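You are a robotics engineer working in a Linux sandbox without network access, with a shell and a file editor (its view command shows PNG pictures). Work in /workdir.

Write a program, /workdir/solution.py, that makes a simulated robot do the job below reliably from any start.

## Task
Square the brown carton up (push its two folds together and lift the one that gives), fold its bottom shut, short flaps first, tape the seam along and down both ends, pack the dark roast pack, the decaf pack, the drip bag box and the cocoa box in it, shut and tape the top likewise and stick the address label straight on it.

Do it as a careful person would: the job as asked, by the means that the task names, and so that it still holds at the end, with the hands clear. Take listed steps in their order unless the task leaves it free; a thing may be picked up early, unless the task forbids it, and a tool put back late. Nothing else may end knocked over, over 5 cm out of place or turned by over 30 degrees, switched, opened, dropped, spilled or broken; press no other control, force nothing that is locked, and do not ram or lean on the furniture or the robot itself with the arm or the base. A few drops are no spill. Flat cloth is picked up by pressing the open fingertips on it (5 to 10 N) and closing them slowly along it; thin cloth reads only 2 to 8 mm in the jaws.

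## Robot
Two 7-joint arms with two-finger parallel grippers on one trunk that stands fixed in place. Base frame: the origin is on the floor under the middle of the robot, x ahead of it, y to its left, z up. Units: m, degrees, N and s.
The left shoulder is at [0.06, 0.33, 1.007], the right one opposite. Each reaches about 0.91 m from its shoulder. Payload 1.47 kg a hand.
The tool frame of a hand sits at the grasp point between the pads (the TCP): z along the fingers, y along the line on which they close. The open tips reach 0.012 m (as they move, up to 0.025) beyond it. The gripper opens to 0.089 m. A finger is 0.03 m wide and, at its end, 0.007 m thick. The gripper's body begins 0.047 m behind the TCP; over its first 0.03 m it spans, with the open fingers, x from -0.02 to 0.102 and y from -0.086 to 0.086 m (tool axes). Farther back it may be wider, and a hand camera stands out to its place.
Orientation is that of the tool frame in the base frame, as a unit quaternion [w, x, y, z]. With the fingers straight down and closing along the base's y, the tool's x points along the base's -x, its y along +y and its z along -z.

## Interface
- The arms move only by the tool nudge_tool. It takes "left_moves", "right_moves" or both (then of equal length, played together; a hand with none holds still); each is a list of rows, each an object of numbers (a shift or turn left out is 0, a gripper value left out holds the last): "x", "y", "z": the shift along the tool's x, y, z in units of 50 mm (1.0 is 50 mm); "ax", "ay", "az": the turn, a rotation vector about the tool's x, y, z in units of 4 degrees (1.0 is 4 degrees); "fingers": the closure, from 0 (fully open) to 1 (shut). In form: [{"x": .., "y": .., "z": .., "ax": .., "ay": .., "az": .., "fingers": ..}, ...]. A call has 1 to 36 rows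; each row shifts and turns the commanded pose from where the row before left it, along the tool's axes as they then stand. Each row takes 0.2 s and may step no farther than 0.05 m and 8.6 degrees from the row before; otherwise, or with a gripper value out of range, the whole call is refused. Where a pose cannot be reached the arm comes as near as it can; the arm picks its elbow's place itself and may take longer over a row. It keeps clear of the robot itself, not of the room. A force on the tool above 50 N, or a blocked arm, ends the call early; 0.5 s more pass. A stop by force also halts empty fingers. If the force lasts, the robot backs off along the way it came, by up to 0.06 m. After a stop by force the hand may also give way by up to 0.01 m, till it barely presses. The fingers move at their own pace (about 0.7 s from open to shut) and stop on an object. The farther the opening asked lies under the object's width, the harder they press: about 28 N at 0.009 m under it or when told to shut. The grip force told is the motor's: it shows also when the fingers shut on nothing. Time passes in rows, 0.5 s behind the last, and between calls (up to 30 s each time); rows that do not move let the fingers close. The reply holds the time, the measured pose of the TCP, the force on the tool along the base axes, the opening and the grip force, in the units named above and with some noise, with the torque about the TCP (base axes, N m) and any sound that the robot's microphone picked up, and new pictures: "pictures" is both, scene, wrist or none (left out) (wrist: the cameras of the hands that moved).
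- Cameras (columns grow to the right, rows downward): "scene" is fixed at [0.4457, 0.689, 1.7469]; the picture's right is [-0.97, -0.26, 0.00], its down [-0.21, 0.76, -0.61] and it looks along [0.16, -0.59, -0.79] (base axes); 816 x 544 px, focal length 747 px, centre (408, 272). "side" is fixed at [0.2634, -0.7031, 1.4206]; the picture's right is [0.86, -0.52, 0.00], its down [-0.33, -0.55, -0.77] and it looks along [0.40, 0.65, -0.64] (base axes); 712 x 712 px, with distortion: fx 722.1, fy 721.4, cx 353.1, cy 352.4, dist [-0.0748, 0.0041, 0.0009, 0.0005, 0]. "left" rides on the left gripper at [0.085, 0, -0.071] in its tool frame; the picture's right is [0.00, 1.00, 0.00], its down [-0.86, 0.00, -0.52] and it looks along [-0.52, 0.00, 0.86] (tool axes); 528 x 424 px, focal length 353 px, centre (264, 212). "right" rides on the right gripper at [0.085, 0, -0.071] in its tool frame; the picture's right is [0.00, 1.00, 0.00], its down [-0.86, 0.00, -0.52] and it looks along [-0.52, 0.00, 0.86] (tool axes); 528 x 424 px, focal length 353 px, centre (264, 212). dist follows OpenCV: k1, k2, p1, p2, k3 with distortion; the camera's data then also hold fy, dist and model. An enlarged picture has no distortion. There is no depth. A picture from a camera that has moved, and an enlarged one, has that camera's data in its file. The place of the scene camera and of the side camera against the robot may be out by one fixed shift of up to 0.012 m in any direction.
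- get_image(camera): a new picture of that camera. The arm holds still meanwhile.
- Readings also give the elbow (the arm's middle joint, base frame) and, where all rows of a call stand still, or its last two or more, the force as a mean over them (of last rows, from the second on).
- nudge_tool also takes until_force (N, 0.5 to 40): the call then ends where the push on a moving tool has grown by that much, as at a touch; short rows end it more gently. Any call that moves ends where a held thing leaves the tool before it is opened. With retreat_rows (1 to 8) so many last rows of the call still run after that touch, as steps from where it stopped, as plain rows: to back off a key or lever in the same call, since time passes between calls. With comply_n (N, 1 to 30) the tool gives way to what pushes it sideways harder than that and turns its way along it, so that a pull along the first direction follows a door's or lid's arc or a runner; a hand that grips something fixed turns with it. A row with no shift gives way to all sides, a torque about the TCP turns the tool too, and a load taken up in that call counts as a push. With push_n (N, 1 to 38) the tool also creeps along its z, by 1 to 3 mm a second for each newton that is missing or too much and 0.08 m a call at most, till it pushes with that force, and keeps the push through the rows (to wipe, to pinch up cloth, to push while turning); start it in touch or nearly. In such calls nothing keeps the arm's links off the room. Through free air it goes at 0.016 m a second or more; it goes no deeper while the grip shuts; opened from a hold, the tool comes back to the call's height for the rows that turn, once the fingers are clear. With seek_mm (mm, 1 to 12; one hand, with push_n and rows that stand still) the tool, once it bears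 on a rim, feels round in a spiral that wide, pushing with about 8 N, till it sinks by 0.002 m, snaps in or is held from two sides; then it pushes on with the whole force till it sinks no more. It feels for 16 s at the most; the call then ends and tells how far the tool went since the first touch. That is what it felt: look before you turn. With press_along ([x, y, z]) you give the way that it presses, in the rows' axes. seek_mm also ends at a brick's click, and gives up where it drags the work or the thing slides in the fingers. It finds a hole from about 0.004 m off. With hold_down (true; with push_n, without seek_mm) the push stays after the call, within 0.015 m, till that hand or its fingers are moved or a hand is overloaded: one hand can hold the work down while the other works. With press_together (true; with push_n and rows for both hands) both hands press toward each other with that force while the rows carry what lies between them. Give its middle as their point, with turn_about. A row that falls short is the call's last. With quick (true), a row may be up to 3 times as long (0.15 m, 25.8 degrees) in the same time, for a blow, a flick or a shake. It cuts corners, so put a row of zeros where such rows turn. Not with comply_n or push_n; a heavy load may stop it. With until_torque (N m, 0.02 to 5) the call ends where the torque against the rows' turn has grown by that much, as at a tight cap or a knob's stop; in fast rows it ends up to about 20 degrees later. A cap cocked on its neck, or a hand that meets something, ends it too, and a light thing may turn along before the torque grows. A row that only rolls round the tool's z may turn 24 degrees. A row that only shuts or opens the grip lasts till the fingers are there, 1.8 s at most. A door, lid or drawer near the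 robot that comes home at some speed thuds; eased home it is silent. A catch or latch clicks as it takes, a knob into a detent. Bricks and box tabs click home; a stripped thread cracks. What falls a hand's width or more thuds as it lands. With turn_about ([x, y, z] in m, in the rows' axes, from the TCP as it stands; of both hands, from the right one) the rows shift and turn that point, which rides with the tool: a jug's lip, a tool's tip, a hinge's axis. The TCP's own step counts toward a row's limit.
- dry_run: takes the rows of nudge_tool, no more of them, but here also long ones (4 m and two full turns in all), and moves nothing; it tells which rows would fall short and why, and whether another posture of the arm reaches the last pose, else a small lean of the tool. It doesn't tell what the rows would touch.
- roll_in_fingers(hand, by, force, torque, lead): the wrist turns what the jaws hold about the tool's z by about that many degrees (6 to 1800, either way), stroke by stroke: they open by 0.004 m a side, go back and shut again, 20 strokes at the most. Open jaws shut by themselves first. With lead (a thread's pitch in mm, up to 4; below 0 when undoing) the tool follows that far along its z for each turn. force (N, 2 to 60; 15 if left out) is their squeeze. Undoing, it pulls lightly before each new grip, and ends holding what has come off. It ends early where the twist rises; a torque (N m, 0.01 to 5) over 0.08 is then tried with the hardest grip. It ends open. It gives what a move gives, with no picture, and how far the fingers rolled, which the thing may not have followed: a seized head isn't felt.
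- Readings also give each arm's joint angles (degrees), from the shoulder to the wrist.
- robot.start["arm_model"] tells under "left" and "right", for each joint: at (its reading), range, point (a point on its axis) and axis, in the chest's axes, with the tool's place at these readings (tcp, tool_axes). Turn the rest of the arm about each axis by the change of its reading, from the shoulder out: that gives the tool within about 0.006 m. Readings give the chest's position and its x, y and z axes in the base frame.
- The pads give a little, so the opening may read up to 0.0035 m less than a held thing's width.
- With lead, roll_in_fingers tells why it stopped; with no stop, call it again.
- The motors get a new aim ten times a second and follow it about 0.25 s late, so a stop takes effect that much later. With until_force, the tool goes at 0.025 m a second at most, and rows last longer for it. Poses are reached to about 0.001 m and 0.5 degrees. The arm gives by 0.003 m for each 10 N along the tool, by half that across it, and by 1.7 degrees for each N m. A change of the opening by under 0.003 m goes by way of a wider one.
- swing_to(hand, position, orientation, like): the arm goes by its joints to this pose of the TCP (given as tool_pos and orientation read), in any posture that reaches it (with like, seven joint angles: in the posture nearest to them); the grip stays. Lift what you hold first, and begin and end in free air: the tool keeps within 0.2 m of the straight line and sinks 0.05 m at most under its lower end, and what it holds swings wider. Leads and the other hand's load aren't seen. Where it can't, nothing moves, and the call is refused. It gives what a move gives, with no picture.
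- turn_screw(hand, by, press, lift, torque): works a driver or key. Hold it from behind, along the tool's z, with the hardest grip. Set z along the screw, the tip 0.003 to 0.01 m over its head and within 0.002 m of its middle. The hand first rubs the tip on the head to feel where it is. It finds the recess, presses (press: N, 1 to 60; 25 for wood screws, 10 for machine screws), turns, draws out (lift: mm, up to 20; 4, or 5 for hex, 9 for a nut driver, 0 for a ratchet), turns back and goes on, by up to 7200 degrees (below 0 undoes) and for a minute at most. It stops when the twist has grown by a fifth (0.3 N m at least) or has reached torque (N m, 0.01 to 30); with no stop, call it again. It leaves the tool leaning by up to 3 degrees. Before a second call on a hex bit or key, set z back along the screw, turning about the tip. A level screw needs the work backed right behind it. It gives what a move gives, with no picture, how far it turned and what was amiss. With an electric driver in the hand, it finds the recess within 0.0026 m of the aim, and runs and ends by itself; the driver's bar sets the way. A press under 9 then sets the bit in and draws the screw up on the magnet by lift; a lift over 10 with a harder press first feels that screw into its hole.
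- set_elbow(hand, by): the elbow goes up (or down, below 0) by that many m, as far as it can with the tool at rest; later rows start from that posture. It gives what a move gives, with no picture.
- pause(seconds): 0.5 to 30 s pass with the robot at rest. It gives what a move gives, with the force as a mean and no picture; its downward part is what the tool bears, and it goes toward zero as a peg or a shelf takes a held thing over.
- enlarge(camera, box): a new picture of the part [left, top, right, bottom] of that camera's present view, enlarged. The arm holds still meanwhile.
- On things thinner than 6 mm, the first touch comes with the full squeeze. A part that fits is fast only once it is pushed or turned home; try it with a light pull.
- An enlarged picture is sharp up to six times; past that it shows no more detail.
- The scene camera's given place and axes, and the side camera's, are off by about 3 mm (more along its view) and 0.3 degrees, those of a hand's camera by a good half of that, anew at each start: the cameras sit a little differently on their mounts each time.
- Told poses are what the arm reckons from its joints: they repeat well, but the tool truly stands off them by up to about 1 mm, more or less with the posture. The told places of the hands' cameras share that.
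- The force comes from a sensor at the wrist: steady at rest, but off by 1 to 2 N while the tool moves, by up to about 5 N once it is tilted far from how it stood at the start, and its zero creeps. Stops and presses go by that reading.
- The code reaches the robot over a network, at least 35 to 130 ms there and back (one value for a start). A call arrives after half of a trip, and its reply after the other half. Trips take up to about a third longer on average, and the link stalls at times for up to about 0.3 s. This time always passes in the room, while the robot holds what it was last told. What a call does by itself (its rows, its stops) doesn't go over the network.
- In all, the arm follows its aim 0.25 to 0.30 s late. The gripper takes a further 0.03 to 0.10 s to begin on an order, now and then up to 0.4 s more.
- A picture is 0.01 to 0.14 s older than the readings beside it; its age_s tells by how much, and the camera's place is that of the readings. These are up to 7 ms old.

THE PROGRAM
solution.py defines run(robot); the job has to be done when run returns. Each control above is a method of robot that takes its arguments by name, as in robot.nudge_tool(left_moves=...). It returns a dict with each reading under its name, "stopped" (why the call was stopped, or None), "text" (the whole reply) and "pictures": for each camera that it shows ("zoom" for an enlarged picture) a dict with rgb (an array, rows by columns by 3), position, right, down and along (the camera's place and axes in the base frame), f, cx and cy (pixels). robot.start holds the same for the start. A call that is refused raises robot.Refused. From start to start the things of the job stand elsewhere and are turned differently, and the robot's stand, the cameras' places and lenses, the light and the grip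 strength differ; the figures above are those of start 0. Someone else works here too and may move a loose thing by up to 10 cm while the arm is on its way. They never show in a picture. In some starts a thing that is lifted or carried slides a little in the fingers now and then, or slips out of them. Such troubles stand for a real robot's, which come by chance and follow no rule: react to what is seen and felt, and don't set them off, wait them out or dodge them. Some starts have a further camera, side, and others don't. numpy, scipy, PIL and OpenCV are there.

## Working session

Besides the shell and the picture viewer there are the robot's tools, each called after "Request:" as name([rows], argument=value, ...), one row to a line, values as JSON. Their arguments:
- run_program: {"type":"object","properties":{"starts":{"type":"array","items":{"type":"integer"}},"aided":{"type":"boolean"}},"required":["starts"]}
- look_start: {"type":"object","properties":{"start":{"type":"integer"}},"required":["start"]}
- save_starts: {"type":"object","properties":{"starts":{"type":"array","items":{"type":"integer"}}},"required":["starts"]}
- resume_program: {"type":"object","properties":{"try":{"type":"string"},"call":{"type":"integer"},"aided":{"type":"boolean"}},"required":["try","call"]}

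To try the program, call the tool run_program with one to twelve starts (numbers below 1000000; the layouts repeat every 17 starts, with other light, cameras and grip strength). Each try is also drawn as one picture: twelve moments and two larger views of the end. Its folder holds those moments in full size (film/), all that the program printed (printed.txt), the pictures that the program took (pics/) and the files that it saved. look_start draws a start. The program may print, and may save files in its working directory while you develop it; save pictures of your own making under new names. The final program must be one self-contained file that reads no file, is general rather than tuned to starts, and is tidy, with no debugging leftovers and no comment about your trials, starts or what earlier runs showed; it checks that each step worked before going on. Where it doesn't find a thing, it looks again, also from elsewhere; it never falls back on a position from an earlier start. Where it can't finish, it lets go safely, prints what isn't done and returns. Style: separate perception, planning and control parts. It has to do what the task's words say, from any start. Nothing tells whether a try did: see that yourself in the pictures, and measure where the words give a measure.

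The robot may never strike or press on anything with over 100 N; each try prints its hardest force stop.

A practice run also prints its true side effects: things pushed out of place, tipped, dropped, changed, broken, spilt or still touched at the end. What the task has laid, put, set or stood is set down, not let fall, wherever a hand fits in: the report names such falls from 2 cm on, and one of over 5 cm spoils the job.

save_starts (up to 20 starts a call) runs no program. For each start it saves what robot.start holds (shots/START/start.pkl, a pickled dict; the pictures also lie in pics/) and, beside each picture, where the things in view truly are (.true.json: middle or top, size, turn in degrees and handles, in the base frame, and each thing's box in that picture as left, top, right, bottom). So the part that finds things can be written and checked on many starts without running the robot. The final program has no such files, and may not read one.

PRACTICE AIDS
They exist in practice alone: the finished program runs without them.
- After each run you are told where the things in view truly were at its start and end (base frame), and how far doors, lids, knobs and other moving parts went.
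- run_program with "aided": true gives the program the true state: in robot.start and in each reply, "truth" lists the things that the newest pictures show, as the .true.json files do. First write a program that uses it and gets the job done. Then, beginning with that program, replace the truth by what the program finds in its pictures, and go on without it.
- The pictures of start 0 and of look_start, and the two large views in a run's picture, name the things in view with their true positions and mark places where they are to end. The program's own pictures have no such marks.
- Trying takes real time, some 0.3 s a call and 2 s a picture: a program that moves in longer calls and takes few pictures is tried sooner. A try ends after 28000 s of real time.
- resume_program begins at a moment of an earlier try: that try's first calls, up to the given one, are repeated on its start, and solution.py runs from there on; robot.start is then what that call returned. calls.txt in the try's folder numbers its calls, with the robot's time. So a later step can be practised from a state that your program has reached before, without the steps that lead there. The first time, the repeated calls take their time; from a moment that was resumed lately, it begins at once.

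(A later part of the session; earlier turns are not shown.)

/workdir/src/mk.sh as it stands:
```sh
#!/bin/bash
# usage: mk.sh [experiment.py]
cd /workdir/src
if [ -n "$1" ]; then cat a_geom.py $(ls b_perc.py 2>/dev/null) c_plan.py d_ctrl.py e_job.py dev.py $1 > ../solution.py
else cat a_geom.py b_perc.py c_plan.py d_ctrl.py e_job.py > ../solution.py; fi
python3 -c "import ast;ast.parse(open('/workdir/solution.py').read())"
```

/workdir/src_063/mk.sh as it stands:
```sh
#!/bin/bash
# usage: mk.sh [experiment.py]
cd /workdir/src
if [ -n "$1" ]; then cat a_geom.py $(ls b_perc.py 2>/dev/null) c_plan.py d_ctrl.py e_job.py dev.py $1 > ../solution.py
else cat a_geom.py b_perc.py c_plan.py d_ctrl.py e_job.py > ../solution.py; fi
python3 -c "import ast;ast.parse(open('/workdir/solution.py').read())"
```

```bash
        box = self.scene.see_carton((self.folded, self.scene.box), (self.unfolded, self.scene.box))
        return self.short_flaps_caught and min(box.flaps.values()) > 30

    def fold_short_flaps(self):
        """Crease both, then hold them down until the right long flap lies over them."""
        arms, box = self.arms, self.scene.box
        arms.go('right', (box.at(-0.05, -0.16, RIM + 0.06), short_flap_pose(box, -1, 0)[1]), width=0)
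        for end in (-1, 1):
            self.crease_short_flap(end)
        arms.go('right', beside_long_flap(box, 'right'))
        arms.go('left', shifted(short_flaps_hold(box, 0.12), 0.12 * Y), short_flaps_hold(box, 0.12), width=FULL_WIDTH)
        arms.go('left', *[short_flaps_hold(box, height) for height in sweep(0.12, -0.008, 0.013)])
        self.fold_long_flap('right')
        self.short_flaps_caught = True
        arms.go('left', short_flaps_hold(box, 0.03), short_flaps_hold(box, 0.07), short_flaps_hold(box, 0.125))

    def crease_short_flap(self, end):
        arms, box = self.arms, self.scene.box
        arms.go('right', short_flap_pose(box, end, 0, 0.035))
        arms.settle('right')
        arms.go('right', short_flap_pose(box, end, 0, 0.011))
        arms.go('right', short_flap_pose(box, end, 0), step=0.004)
        arms.go('right', *[short_flap_pose(box, end, angle) for angle in sweep(0, CREASE, 5)])
        arms.go('right', *[short_flap_pose(box, end, angle, 0.003 + (CREASE - angle) * 0.0002) for angle in sweep(CREASE, 50, 10)],
                short_flap_pose(box, end, 45, 0.05))

    def fold_long_flap(self, hand):
        arms, box = self.arms, self.scene.box
        arms.go(hand, long_flap_pose(box, hand, 0, 0.008))
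        if not arms.go(hand, *[long_flap_pose(box, hand, angle, -0.003) for angle in (0, 8, 16, 24)], guard=14):
            arms.go(hand, long_flap_pose(box, hand, 0, 0.02))
            raise Trouble('a long flap is jammed')
        arms.go(hand, *[long_flap_pose(box, hand, angle, -0.003) for angle in sweep(24, 90, 7)],
                long_flap_pose(box, hand, 90, -0.012), step=0.012)


class Taping(Step):
    TRIES = 4

    def __init__(self, scene, text, folded, shut):
        super().__init__(scene, text)
        self.folded, self.shut = folded, shut
        self.gun_place = self.track = None      # where the gun belongs, and its way over the carton
        self.taped = False

    def act(self):
        self.take_gun()
        if not self.taped:
            self.straighten_gun()
            self.lay_tape()
        self.return_gun()

    def done(self):
        scene = self.scene
        box = scene.see_carton((self.shut, scene.box))
        self.taped = tape_on_seam(box, scene.views[0]) > CLEAR_TAPE
        if self.taped:
            near, far = scene.views_from(tape_views(box))
            self.note('tape %.2f %.2f %.2f' % (tape_on_seam(box, near), tape_on_leg(box, near, -1), tape_on_leg(box, far, 1)))
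            self.taped = tape_on_leg(box, near, -1) > CLEAR_TAPE and tape_on_leg(box, far, 1) > FAINT_TAPE
            self.arms.home()
        else:
            scene.see_carton((self.folded, box))
        gun = scene.see_gun()
        self.arms.home()
        return self.taped and gun.gap_to(self.gun_place) < 0.03 and abs(wrap(gun.yaw - self.gun_place.yaw)) < 18

    def put_back(self):
        arms = self.arms
        arms.home('left')
        if self.track is not None:
            arms.go('right', self.track.above())
            self.leave_track()
        self.return_gun()

    def take_gun(self):
        arms, scene = self.arms, self.scene
        self.track, gun = None, scene.see_gun()
        arms.go('right', gun_grasp(gun, 0.15), gun_grasp(gun, 0.07), width=GUN_OPENING)
        arms.settle('right')
        near = find_gun([scene.view('right')], gun)
        if near is None or near.gap_to(gun) > 0.012:
            raise Trouble('the gun is no longer where it was')
        self.gun_place = self.gun_place or gun
        if not arms.go('right', gun_grasp(gun), guard=12) or not 0.017 < arms.grip('right', 0) < 0.027:
            arms.grip('right', GUN_OPENING)
            raise Trouble('the fingers have missed the handle')
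        arms.carrying['right'] = True
        arms.go('right', gun_grasp(gun, 0.02), gun_lifted(gun), step=0.02)

    def straighten_gun(self):
        """The gun's weight turns it in the fingers; turn it back against the left fingertips."""
        arms = self.arms
        arms.go('right', GUN_WAYPOINT, GUN_HANGING)
        arms.home('left')
        arms.go('left', shifted(GUN_STOP, 0.12 * Y), GUN_STOP, width=0)
        arms.settle()
        for _ in range(6):
            gap = arms.pose('left')[0][1] - TIP - arms.pose('right')[0][1] - GUN_PLATE
            if gap < 0.001:
                break
            if not arms.shift('right', gap * Y, guard=14):
                arms.shift('right', -0.05 * Y)
                raise Trouble('the gun does not straighten')
        arms.shift('right', -0.05 * Y)
        arms.go('left', shifted(GUN_STOP, 0.12 * Y))

    def return_gun(self):
        arms, gun = self.arms, self.gun_place
        if arms.aim['right'][0][2] > 1.05:
            arms.go('right', GUN_RETURN)
        arms.go('right', gun_lifted(gun), gun_grasp(gun, 0.14))
        arms.go('right', gun_grasp(gun, 0.02), gun_grasp(gun, -0.001), step=0.012)
        arms.release('right', GUN_OPENING)
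        arms.go('right', gun_grasp(gun, 0.06), gun_grasp(gun, 0.15))
        self.scene.gun = gun
        arms.home('right')

    def confirm_carton(self):
        """Look again with the free hand; the earlier look with both stands unless it has moved."""
        scene, box = self.scene, self.scene.box
        if scene.see_carton((box.shape, box), hands=('left',)).gap_to(box) < 0.015:
            scene.box = box
        return scene.box

    def roll(self, normal, depth, poses, free, wanted):
        """Lead the roller over a face through poses (functions of the depth), keeping its push."""
        for pose in poses:
            self.arms.go('right', pose(depth), step=0.01)
            force = self.arms.force('right') - free
            depth += float(np.clip((wanted - force @ normal) / STIFFNESS, -0.003, 0.003))
            self.note('push %.1f drag %.1f depth %.1f' % (force @ normal, force @ np.cross(self.track.box.y, normal), depth * 1000))
            if force @ np.cross(self.track.box.y, normal) > 6:
                self.arms.shift('right', 0.02 * normal)
                raise Trouble('the gun does not roll')
        return depth

    def lay_tape(self):
        arms, box = self.arms, self.confirm_carton()
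        self.track = track = Track(box)
        arms.go_both({'left': (ready_pose('left')[0] + 0.04 * Z, seam_hold(box, 0)[1]), 'right': track.above()},
                     widths={'left': SEAM_HOLD_WIDTH})
        free_top = arms.force('right')
        arms.go('right', (arms.aim['right'][0], track.end_wall(0, 0)[1]))
        free_end = arms.force('right')
        arms.go('right', track.above(), track.before())
        arms.take_posture('right', ELBOW_OUT_POSTURE, 0)
        arms.set_elbow('right', box.point[2] + 0.24)
        arms.go('right', track.start_wall(START_LEG, -0.025))
        arms.go('left', seam_hold(box, 0.10), seam_hold(box, 0.07))
        arms.settle()
        arms.go('left', seam_hold(box, -0.0145), step=0.015)
        self.tape_start_wall()
        self.tape_end_wall(self.tape_seam(free_top), free_end)
        arms.go('left', flank_hold(box, 0.0), flank_hold(box, 0.03), step=0.012)
        arms.home('left')
        arms.go('right', track.above())
        self.leave_track()

    def tape_start_wall(self):
        arms, track, normal = self.arms, self.track, self.track.box.x
        free, arms.sounds = arms.force('right'), ''
        depth, push = arms.feel('right', lambda d: track.start_wall(START_LEG, d), normal, -0.013, 0.024, 1.5)
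        track.lengthen(push / STIFFNESS - depth)
        self.note('early %.1f' % ((push / STIFFNESS - depth) * 1000))
        depth = self.roll(normal, 0.005, [partial(track.start_wall, down) for down in (START_LEG, 0.03, 0.008)], free, 5.5)
        if 'rip' not in arms.sounds:
            arms.shift('right', 0.02 * normal)
            raise Trouble('the tape does not stick')
        arms.go('right', *track.first_corner(depth, 0.0025))

    def tape_seam(self, free):
        """Once the tape holds the flaps, the left hand makes way; gives the roller's depth."""
        arms, track, box = self.arms, self.track, self.track.box
        depth = self.roll(Z, 0.005, [partial(track.top, x) for x in (0.082, 0.075)], free, 8)
        arms.go('left', seam_hold(box, 0.0), seam_hold(box, 0.025), step=0.012)
        arms.go('left', flank_hold(box, 0.03), flank_hold(box, 0.004), width=0)
        arms.go('left', flank_hold(box, -0.0125), step=0.006)
        return self.roll(Z, depth, [partial(track.top, x) for x in (0.02, -0.045, 0.012 - END)], free, 8)

    def tape_end_wall(self, top_depth, free):
        """At the leg's foot the gun tips forward until its blade cuts the tape."""
        arms, track = self.arms, self.track
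        arms.go('right', *track.second_corner(top_depth - 0.001, 0.003))
        depth = self.roll(-track.box.x, 0.004, [partial(track.end_wall, down) for down in (0.006, 0.010, 0.016, 0.030, END_LEG)],
                          free, 5.5)
        arms.sounds = ''
        for swing in (-56, -50, -44, -38):
            arms.go('right', track.end_wall(END_LEG, depth - 0.0028, swing), step=0.02)
            if 'snap' in arms.sounds:
                break
        self.note('cut at %d' % swing)
        arms.go('right', track.end_wall(END_LEG, -0.03, swing), track.end_wall(END_LEG, -0.03, -38), track.after())

    def leave_track(self):
        self.arms.go('right', self.track.before())
        self.arms.set_elbow('right', 1.3)
        self.track = None


class Packing(Step):
    TRIES = 4

    def __init__(self, scene, name):
        super().__init__(scene, 'packing the ' + name)
        self.name, self.grasp, self.good = name, None, None

    @property
    def hand(self):
        return self.scene.hand_for[self.name]

    def act(self):
        self.pick()
        self.put_in()

    def done(self):
        scene, hand = self.scene, self.hand
        good = good_in_stack(scene.box, hand, scene.goods[self.name], scene.packed)
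        self.arms.go(hand, self.high(stack_entry(scene.box, hand, good)))
        good = find_good([scene.view(hand)], self.name, good, (good.top - good.size[2], carton_floor(scene.box)))
        self.arms.home(hand)
        box = scene.see_carton((TOP_OPEN, scene.box))
        if good is None or carton_block(box).distance(good.point) > -0.015:
            return False
        scene.packed.append(good)
        del scene.goods[self.name]
        return True

    def put_back(self):
        self.arms.go(self.hand, *turning(self.hand, self.arms.aim[self.hand], self.high(self.grasp)),
                     shifted(self.grasp, 0.075 * Z))
        self.set_down(self.grasp)
        self.arms.go(self.hand, shifted(self.grasp, 0.075 * Z), self.high(self.grasp))

    def high(self, pose):
        """The pose at a height where a carried good clears the carton's flaps."""
        return raised(self.hand, pose, self.scene.box.point[2] + RIM + 0.065)

    def reach(self):
        """Bring the open hand over the good, which is first slid free if need be; gives the grasp."""
        arms, scene, hand, name = self.arms, self.scene, self.hand, self.name
        solid = scene.solids(name) + [carton_block(scene.box)]
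        obstacles = solid + [label_block(scene.label)]
        for _ in range(5):
            good = scene.see_good(name)
            grasp = find_grasp(hand, good, obstacles)
            if grasp is None:
                slide = find_slide(hand, good, solid, obstacles, lambda there: find_grasp(hand, there, obstacles))
                if slide is None:
                    break
                arms.slide(hand, *slide)
                scene.goods[name] = good.moved(slide[1])
                continue
            arms.go(hand, self.high(grasp), shifted(grasp, 0.075 * Z), width=good.size[1] + GOOD_GRIP_PLAY)
            arms.settle(hand)
            near = find_good([scene.view(hand)], name, good)
            if near is not None and near.gap_to(good) < 0.012:
                scene.goods[name] = near
                return good_grasp(near, azimuth_of(grasp[1][:, 0]) + wrap(near.yaw - good.yaw, 180))
            arms.go(hand, self.high(grasp))
        raise Trouble('it cannot be reached')

    def pick(self):
        arms, hand = self.arms, self.hand
        self.grasp = grasp = self.reach()
        width = self.scene.goods[self.name].size[1]
        arms.go(hand, shifted(grasp, 0.035 * Z))
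        if not arms.go(hand, grasp, guard=8) or abs(arms.grip(hand, 0) - width) > 0.006:
            arms.grip(hand, width + GOOD_GRIP_PLAY)
            raise Trouble('the fingers have missed it')
        arms.carrying[hand] = True
        arms.go(hand, shifted(grasp, 0.02 * Z), step=0.01)
        arms.go(hand, shifted(grasp, 0.075 * Z), self.high(grasp))

    def put_in(self):
        arms, scene, hand = self.arms, self.scene, self.hand
        good = good_in_stack(scene.box, hand, scene.goods[self.name], scene.packed)
        spot, entry = good_grasp(good, good.yaw), stack_entry(scene.box, hand, good)
        arms.go(hand, *turning(hand, arms.aim[hand], self.high(entry)))
        arms.settle(hand)
        scene.view(hand)
        clear = max([other.top - good.top + good.size[2] for other in scene.packed] + [0]) + 0.022
        if not arms.go(hand, shifted(entry, clear * Z), shifted(spot, clear * Z), guard=9):
            raise Trouble('it does not go in')
        self.set_down(spot)
        arms.go(hand, shifted(spot, 0.04 * Z), shifted(entry, 0.06 * Z), self.high(entry), step=0.025)

    def set_down(self, pose):
        """Lower the good until it bears, though it may have slid in the fingers, and let it go."""
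        arms, hand = self.arms, self.hand
        if arms.go(hand, shifted(pose, 0.006 * Z), guard=7):
            arms.feel(hand, lambda depth: shifted(pose, -depth * Z), Z, -0.002, 0.016, 3.0)
        elif arms.aim[hand][0][2] > pose[0][2] + 0.022:
            raise Trouble('something is in its way')
        arms.release(hand, self.scene.goods[self.name].size[1] + 0.012)


class Labelling(Step):
    TRIES = 2

    def act(self):
        spot = label_spot(self.scene.box)
        self.peel(self.scene.see_label())
        self.lay(spot)

    def done(self):
        scene = self.scene
        spot = label_spot(scene.see_carton((TOP_SHUT, scene.box)))
        label = find_label(scene.views, spot.point[2])
        self.arms.home()
        if label is not None:
            self.note('label %.1f %.1f %.1f' % (*(spot.axes.T @ (label.point - spot.point))[:2] * 1000, wrap(label.yaw - spot.yaw, 180)))
        return label is not None and label.gap_to(spot) < 0.02 and abs(wrap(label.yaw - spot.yaw, 180)) < 5

    def peel(self, label):
        arms = self.arms
        arms.go('left', LABEL_WAYPOINT, label_hold(label, 22, -0.04, 0.12), label_hold(label, 20, -0.04, 0.003), width=0.028)
        arms.settle('left')
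        arms.go('left', label_hold(label, 17, 0, 0.003), step=0.01)
        arms.grip('left', 0.008)
        arms.grip('left', 0)
        arms.go('left', label_hold(label, 17, 0, 0.012), label_hold(label, 17, -0.01, 0.05), step=0.005)
        arms.go('left', label_hold(label, 17, -0.02, 0.16), step=0.02)

    def lay(self, spot):
        """The far end goes down first and is dabbed on; then the near end is let go and dabbed."""
        def dab(x, y):
            arms.go('right', shifted(arms.aim['right'], (depth + 0.01) * Z), label_dab(spot, x, y, 0.01),
                    label_dab(spot, x, y, -depth), step=0.008)

        arms = self.arms
        arms.go('left', label_laying(spot, 0.12), label_laying(spot, 0.065), step=0.02)
        arms.settle('left')
        self.scene.view('left')
        arms.go('left', *[label_laying(spot, height) for height in sweep(0.065, 0.012, 0.004)])
        arms.go('right', label_dab(spot, 0.035, 0, 0.12), label_dab(spot, 0.035, 0, 0.03), width=0)
        arms.settle('right')
        depth, _ = arms.feel('right', lambda depth: label_dab(spot, 0.035, 0, -depth), Z, 0.0, 0.02, 5)
        dab(0, 0)
        arms.grip('left', 0.008)
        arms.shift('left', 0.003 * Z - 0.03 * spot.x, step=0.003)
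        arms.shift('left', 0.06 * Z - 0.03 * spot.x)
        arms.home('left')
        for x, y in ((-1, 0), (-1, 1), (0, 1), (1, 1), (1, -1), (0, -1), (-1, -1)):
            dab(0.037 * x, 0.03 * y)
        arms.shift('right', 0.08 * Z)
        arms.home('right')


def job_steps(scene):
    return [Survey(scene, 'finding the things'),
            Squaring(scene),
            StandingUp(scene, 'standing it bottom-up'),
            Folding(scene, 'folding its bottom shut', BOTTOM_OPEN, BOTTOM_FOLDED),
            Taping(scene, 'taping its bottom', BOTTOM_FOLDED, BOTTOM_SHUT),
            TurningOver(scene, 'turning it over'),
            *[Packing(scene, name) for name in GOODS],
            Folding(scene, 'folding its top shut', TOP_OPEN, TOP_FOLDED),
            Taping(scene, 'taping its top', TOP_FOLDED, TOP_SHUT),
            Labelling(scene, 'sticking the label on')]


def run(robot):
    steps = job_steps(Scene(Arms(robot)))
    try:
        while steps:
            steps[0].carry_out()
            steps.pop(0)
        print('The carton is packed, taped and labelled.')
    except Trouble as trouble:
        print('Gave up %s: %s.' % (steps[0].text, trouble))
        print('Not done: %s.' % '; '.join(step.text for step in steps))
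        try:
            steps[0].let_go()
        except Trouble as trouble:
            print('The hands stay where they are: %s.' % trouble)
E
python3 - <<'E'
s=open('a_geom.py').read()
s=s.replace("import math\n","import math\nfrom functools import partial\n")
s=s.replace("The parts, in order: measures and geometry, perception, planning, control, and the job itself.","The parts, in order: measures and geometry, perception, planning, control, looking, and the job.")
s=s.replace("""    def gap_to(self""","""    def lifted(self, height):
        return Place(self.point + height * Z, self.yaw, self.pitch)

    def gap_to(self""")
open('a_geom.py','w').write(s)

s=open('b_perc.py').read()
s=s[:s.index("def tape_contrast")]+'''CLEAR_TAPE, FAINT_TAPE = 0.2, 0.025      # least contrasts of tape, and of tape seen under glare


def strip_contrast(view, start, end, across):
    """How much a strip differs in tint from the card on both sides of it, in its poorest third."""
    def tint(offset):
        logs = np.log(view.sample(view.rgb, view.project(np.linspace(start, end, 24) + offset * across)) + 0.02)
        return (logs - logs.mean(1, keepdims=True)).reshape(3, 8, 3).mean(1)

    card = (tint(-0.045) + tint(0.045)) / 2
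    return min(np.linalg.norm(tint(offset) - card, axis=1).min() for offset in (-0.008, 0.008))


def tape_on_seam(box, view):
    return strip_contrast(view, box.at(-0.1, 0, LID), box.at(0.1, 0, LID), box.y)


def tape_on_leg(box, view, end, up=1):
    """The contrast of tape on an end wall, next to its upper or lower edge."""
    return strip_contrast(view, box.at(end * END, 0, up * (LID - 0.014)), box.at(end * END, 0, up * (LID - 0.036)), box.y)
'''
open('b_perc.py','w').write(s)

s=open('c_plan.py').read()
s=s.replace("START_LEG, END_LEG = 0.050, 0.045 ","START_LEG, END_LEG = 0.048, 0.042 ")
s=s.replace("Place((0.612, np.clip(label.point[1] - 0.32, -0.08, -0.04), TABLE), WORK_YAW)","Place((0.608, np.clip(label.point[1] - 0.31, -0.072, -0.036), TABLE), WORK_YAW)")
s=s.replace('''def ready_pose(hand):''','''def lifting_clear(hand, pose):
    """A path straight up from among the things."""
    heights = sweep(pose[0][2], max(pose[0][2] + 0.01, 1.10), 0.04)
    return [raised(hand, pose, height, 0.995) for height in heights]


def turning(hand, start, end):
    """A path between poses with the fingers down that does not wind the wrist up."""
    point = (start[0] + end[0]) / 2
    outward = azimuth_of(point - SHOULDERS[hand])
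    camera = outward + sum(wrap(azimuth_of(pose[1][:, 0]) - outward) for pose in (start, end)) / 2
    return [raised(hand, (point, leaning(camera=camera)), point[2]), end]


def ready_pose(hand):''')
s=s.replace("def raised(hand, pose, height):","def raised(hand, pose, height, reach=0.975):").replace("if stretch(hand, pose) < 0.975)","if stretch(hand, pose) < reach)")
s=s.replace('''def squaring_slide(hinge):''','''def tube_on(hinge):
    return Place(hinge.at(0, -SHORT / 2, END), hinge.yaw)


def squaring_slide(hinge):''')
s=s.replace("CLAMP_WIDTH, CLAMP_ROLL = FULL_WIDTH, 15","CLAMP_ROLL = 15     # of the right hand, so that its wrist can turn the carton right over").replace("tip_length(CLAMP_WIDTH)","tip_length(FULL_WIDTH)")
s=s.replace('''def stand_up_path(''','''def set_down(place):
    return place.lifted(resting_height(place.pitch, LID) - 0.001 - place.point[2])


def stand_up_path(''')
s=s.replace('''# Folding and holding the flaps
''','''# Folding and holding the flaps

CREASE, SEAM_HOLD_WIDTH = 97, 0.066     # how far a short flap is bent; the jaws astride the seam

''').replace("SEAM_HOLD_WIDTH = 0.066\n\n\n","")
old=s[s.index("    axes = leaning(box.yaw + 180, ramp(height, (0.04, 0)"):s.index("def flap_hand")]
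s=s.replace(old,'''    axes = leaning(box.yaw + 180, ramp(height, (0.0, 0), (0.04, 4), (0.07, 10), (0.12, 16)), box.yaw + 90)
    along = ramp(height, (0.02, -0.015), (0.06, -0.002))
    return box.at(along, 0.03, SHORT_HINGE + CARD + height) - axes[:, 2] * tip_length(FULL_WIDTH), axes


''')
s=s.replace("def long_flap_pose(box, hand, angle, gap, along=0.0):","def long_flap_pose(box, hand, angle, gap):")
s=s.replace("    inward = -SIDE[hand] * box.y\n","    inward, along = -SIDE[hand] * box.y, -0.03 if hand == 'left' else 0.0\n")
s=s.replace('''def seam_hold(box, height):''','''def beside_long_flap(box, hand):
    return shifted(long_flap_pose(box, hand, 0, 0.05 if hand == 'left' else 0.09), 0.06 * Z)


def seam_hold(box, height):''')
s=s.replace('''GUN_WAYPOINT = np.array([0.50, -0.38, 1.08]), leaning(-90, 30)
''','''GUN_OPENING = 0.055
GUN_WAYPOINT = np.array([0.50, -0.38, 1.08]), leaning(-90, 30)
GUN_RETURN = np.array([0.56, -0.38, 1.14]), leaning(-100, 40)
''')
s=s.replace('''class Track:''','''def gun_lifted(gun):
    return shifted(gun_grasp(gun, 0.2), -0.05 * gun.x)


class Track:''')
s=s.replace('''    def end_wall(self, down, depth, swing=END_SWING):
''','''    def end_wall(self, down, depth, swing=None):
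        swing = ramp(down, (0.006, -56), (0.016, self.END_SWING)) if swing is None else swing
''')
old=s[s.index("def stack_pose("):s.index("# The label is pinched")]
s=s.replace(old,'''def carton_floor(box):
    return box.point[2] - SHORT_HINGE + CARD / 2


def good_in_stack(box, hand, good, packed):
    """Where a hand sets a good down: each hand has one end of the carton, and the good's x, like
    the hand's camera, points to the other end."""
    good = Block.standing(box.at(-SIDE[hand] * (good.size[0] / 2 + STACK_GAP)), box.yaw + 90 - 90 * SIDE[hand], good.size)
    below = [other.top for other in packed
             if good.clearance(Block.standing(other.point, other.yaw, other.size - (0.024, 0.01, 0))) < 0]
    return good.moved((max(below + [carton_floor(box)]) - TABLE) * Z)


def stack_entry(box, hand, good):
    """The hand comes down clear of the end wall, and then moves toward it."""
    return shifted(good_grasp(good, good.yaw), SIDE[hand] * 0.018 * box.x)


''')
s=s.replace("LABEL_PINCH, LABEL_ASIDE = 0.017, 0.046\n","LABEL_PINCH, LABEL_ASIDE = 0.017, 0.045\nLABEL_WAYPOINT = np.array([0.60, 0.34, 1.02]), leaning(180, 70)\n")
open('c_plan.py','w').write(s)

s=open('d_ctrl.py').read()
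s=s.replace('''    def width(self, hand):''','''    def squeeze(self, along):
        """The mean push on the two hands from something between them, with the sensors' offsets."""
        return (self.force('left') - self.force('right')) @ along / 2

    def width(self, hand):''')
s=s.replace('''                if any(self.carrying[hand] for hand in poses):
                    raise Slipped('a thing has slipped out of the fingers')
''','''                if any(self.carrying[hand] for hand in poses):
                    self.carrying = dict.fromkeys(HANDS, False)
                    raise Trouble('it has slipped out of the fingers')
''')
s=s.replace('''class Slipped(Trouble):
    """A carried thing has left the fingers."""


''','')
s=s.replace('''    def set_elbow(''','''    def slide(self, hand, press, shift):
        """Draw a thing over the table with the shut fingertips, which touch its top at press."""
        self.go(hand, raised(hand, press, 1.02), shifted(press, 0.03 * Z), width=0)
        self.settle(hand)
        depth, push = self.feel(hand, lambda depth: shifted(press, -depth * Z), Z, -0.002, 0.012, 2.0)
        bearing = shifted(press, -(depth + (6.5 - push) / STIFFNESS) * Z)
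        self.go(hand, bearing, bearing, shifted(bearing, shift), step=0.008)
        self.go(hand, shifted(press, shift + 0.012 * Z), step=0.008)
        self.go(hand, raised(hand, shifted(press, shift), 1.02))

    def set_elbow(''')
s=s.replace('''    def wait(self''','''    def release(self, hand, width):
        self.carrying[hand] = False
        self.grip(hand, width)

    def wait(self''')
s=s.replace('''    def picture(self''','''    def home(self, *hands):
        self.go_both({hand: ready_pose(hand) for hand in hands or HANDS})
        for hand in hands or HANDS:
            self.take_posture(hand, READY_POSTURE, 25)

    def picture(self''')
open('d_ctrl.py','w').write(s)
E
grep -n "end_wall(0, 0)" *.py; cat ../dev/stage.py
```

```text
e_job.py:428:        arms.go('right', (arms.aim['right'][0], track.end_wall(0, 0)[1]))
import sys,time,glob,pickle; sys.path.insert(0,'/workdir/dev')
from lay import things
for f in ('a_geom','c_plan'): exec(open(f'/workdir/src/{f}.py').read())
GUN={0:(.72,-.52,0),1:(.69,-.46,10),2:(.69,-.51,10),3:(.69,-.48,0),4:(.7,-.45,0),5:(.758,-.583,-6),6:(.689,-.561,10),7:(.679,-.435,-2),8:(.743,-.385,-1),9:(.69,-.46,10),10:(.71,-.495,6),11:(.702,-.51,-1),12:(.751,-.523,-13),13:(.689,-.461,10),14:(.686,-.601,19),15:(.751,-.489,15),16:(.828,-.527,1)}
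ims=[]
for s in range(17):
    T=things(s); t0=time.time()
    c=T['brown carton']; u=heading(c['yaw']); flat=Block.standing(np.array(c['centre'])+0.095*u,c['yaw']+90,(0.302,0.414,0.008))
    goods={n:Block.standing(T[n]['centre'],T[n]['yaw'],z) for n,z in GOODS.items()}; H=share_out(goods)
    label=Place(T['address label']['centre'],T['address label']['yaw']+90); work=work_place(label)
    g=(*T['red tape gun']['centre'][:2],T['red tape gun']['yaw']) if 'red tape gun' in T else GUN[s]; p=Place([g[0],g[1],GUN_MIDDLE],g[2]); gun=Place(p.at(0.0355,0.0085),g[2])
    fixed=[feeder_block(label)]+gun_blocks(gun); room=work_room(flat,work,gun); future=carton_block(Place(work.point+LID*Z,WORK_YAW))
    im=np.full((230,390,3),255,np.uint8); px=lambda P:np.c_[(0.6-P[:,1])*300,(1.1-P[:,0])*300].round().astype(np.int32)
    def draw(b,col,th=1):
        P=px(b.outline()); cv2.fillPoly(im,[P],col) if th<0 else cv2.polylines(im,[P],True,col,th)
    draw(flat,(200,170,120),-1); [draw(b,(90,90,90),-1) for b in fixed]; draw(label_block(label),(200,200,200),-1); [draw(b,(0,0,0)) for b in room+[future]]
    COL=dict(zip(GOODS,((200,0,0),(0,150,0),(0,0,220),(230,200,0)))); [draw(b,COL[n]) for n,b in goods.items()]
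    out=[]
    for rep in range(2):
      for n in GOODS:
        good=goods[n]; h=H[n]; others=[b for m,b in goods.items() if m!=n]
        if all(good.clearance(r)>0 for r in room): continue
        r=find_clearing(h,good,others+fixed,label,flat,work,room)
        if r is None: out.append(n[:4]+' NONE'); continue
        goods[n]=good.moved(r[1]); out.append('%s %s'%(n[:4],(r[1][:2]*100).round().astype(int)))
    [draw(b,COL[n],-1) for n,b in goods.items()]
    out.append('||')
    for n in GOODS:
        good=goods.pop(n); h=H[n]; others=list(goods.values()); obs=others+fixed+[label_block(label),future]
        if find_grasp(h,good,obs) is None:
            r=find_slide(h,good,others+fixed+[future],obs,lambda b:find_grasp(h,b,obs) is not None)
            if r is None: out.append(n[:4]+' NONE'); continue
            out.append('%s %s'%(n[:4],(r[1][:2]*100).round().astype(int))); draw(good.moved(r[1]),COL[n],2)
    gg=gun_grasp(gun); print(s,'%.1fs'%(time.time()-t0),' '.join(out),'gun tilt %.0f'%np.degrees(np.arccos(-gg[1][2,2])),'%.2f'%stretch('right',gun_grasp(gun,0.2)),np.round(gun_grasp(gun,0.2)[0]-gg[0],2))
    cv2.line(im,(0,183),(390,183),(0,0,0)); cv2.putText(im,str(s),(5,20),0,.6,(0,0,0),2); ims.append(im[:215])
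ims+=[ims[0]*0]*3
cv2.imwrite('/tmp/a.png',np.vstack([np.hstack(ims[i:i+4]) for i in range(0,20,4)])[:,:,::-1])
```

```bash
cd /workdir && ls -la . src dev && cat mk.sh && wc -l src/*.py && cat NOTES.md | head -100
```

```text
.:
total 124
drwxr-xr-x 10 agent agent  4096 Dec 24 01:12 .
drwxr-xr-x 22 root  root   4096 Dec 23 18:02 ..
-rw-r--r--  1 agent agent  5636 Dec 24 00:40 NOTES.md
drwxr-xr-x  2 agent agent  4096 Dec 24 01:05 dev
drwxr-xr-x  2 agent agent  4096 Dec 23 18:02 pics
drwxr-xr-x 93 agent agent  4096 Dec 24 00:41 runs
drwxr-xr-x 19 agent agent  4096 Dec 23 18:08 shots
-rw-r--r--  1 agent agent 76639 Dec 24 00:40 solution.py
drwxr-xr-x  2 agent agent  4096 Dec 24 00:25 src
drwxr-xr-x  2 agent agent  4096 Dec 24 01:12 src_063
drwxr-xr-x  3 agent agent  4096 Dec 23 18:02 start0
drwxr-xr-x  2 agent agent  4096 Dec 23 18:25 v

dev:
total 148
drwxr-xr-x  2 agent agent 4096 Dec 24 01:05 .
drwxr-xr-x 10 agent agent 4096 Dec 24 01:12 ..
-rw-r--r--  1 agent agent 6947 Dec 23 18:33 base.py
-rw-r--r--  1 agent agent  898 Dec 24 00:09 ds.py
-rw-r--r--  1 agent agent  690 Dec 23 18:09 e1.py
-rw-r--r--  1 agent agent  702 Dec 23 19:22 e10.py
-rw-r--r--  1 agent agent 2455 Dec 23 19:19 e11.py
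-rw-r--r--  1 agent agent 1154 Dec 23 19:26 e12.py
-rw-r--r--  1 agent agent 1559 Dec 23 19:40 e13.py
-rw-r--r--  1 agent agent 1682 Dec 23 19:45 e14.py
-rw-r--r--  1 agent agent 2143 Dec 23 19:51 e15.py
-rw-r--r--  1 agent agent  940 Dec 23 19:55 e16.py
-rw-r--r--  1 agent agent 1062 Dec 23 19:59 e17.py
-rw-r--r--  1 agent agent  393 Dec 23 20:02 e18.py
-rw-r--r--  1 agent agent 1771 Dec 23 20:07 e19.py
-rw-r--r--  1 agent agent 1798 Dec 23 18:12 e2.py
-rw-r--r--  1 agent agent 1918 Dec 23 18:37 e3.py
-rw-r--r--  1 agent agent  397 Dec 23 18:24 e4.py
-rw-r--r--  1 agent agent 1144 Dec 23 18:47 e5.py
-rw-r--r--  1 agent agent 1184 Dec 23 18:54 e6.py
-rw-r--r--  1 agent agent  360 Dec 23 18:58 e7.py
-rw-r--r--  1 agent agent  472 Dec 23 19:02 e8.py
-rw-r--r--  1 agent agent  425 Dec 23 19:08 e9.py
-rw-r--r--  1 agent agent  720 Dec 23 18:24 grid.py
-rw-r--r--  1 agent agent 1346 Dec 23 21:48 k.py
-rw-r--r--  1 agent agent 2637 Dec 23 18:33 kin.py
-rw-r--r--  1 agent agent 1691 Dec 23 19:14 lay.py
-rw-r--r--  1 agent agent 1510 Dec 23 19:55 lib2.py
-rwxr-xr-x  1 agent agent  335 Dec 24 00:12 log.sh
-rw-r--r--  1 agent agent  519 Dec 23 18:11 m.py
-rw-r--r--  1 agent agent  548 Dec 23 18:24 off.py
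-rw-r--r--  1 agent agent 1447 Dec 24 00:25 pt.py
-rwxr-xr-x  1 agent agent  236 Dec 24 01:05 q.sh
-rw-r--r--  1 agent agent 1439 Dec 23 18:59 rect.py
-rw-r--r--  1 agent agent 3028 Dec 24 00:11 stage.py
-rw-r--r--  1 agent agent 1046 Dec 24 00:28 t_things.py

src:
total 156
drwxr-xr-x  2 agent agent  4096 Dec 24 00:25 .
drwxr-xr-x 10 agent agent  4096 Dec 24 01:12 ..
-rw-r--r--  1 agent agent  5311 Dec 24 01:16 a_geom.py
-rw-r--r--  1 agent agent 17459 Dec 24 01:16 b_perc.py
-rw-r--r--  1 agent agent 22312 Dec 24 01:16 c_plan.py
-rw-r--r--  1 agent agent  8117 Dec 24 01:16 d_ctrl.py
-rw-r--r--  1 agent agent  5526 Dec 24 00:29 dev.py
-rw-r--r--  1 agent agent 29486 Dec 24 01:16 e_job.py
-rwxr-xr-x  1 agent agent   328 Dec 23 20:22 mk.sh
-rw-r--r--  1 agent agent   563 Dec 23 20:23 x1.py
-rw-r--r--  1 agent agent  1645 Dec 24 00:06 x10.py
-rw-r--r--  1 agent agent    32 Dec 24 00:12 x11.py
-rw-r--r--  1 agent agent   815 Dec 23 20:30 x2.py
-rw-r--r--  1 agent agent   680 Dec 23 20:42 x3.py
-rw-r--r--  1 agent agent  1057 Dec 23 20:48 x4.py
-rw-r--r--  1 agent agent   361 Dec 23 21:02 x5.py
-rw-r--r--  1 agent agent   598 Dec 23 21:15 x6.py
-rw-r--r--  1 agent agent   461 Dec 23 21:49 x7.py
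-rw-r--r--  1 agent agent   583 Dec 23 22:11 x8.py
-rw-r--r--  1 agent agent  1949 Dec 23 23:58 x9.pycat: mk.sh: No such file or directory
```

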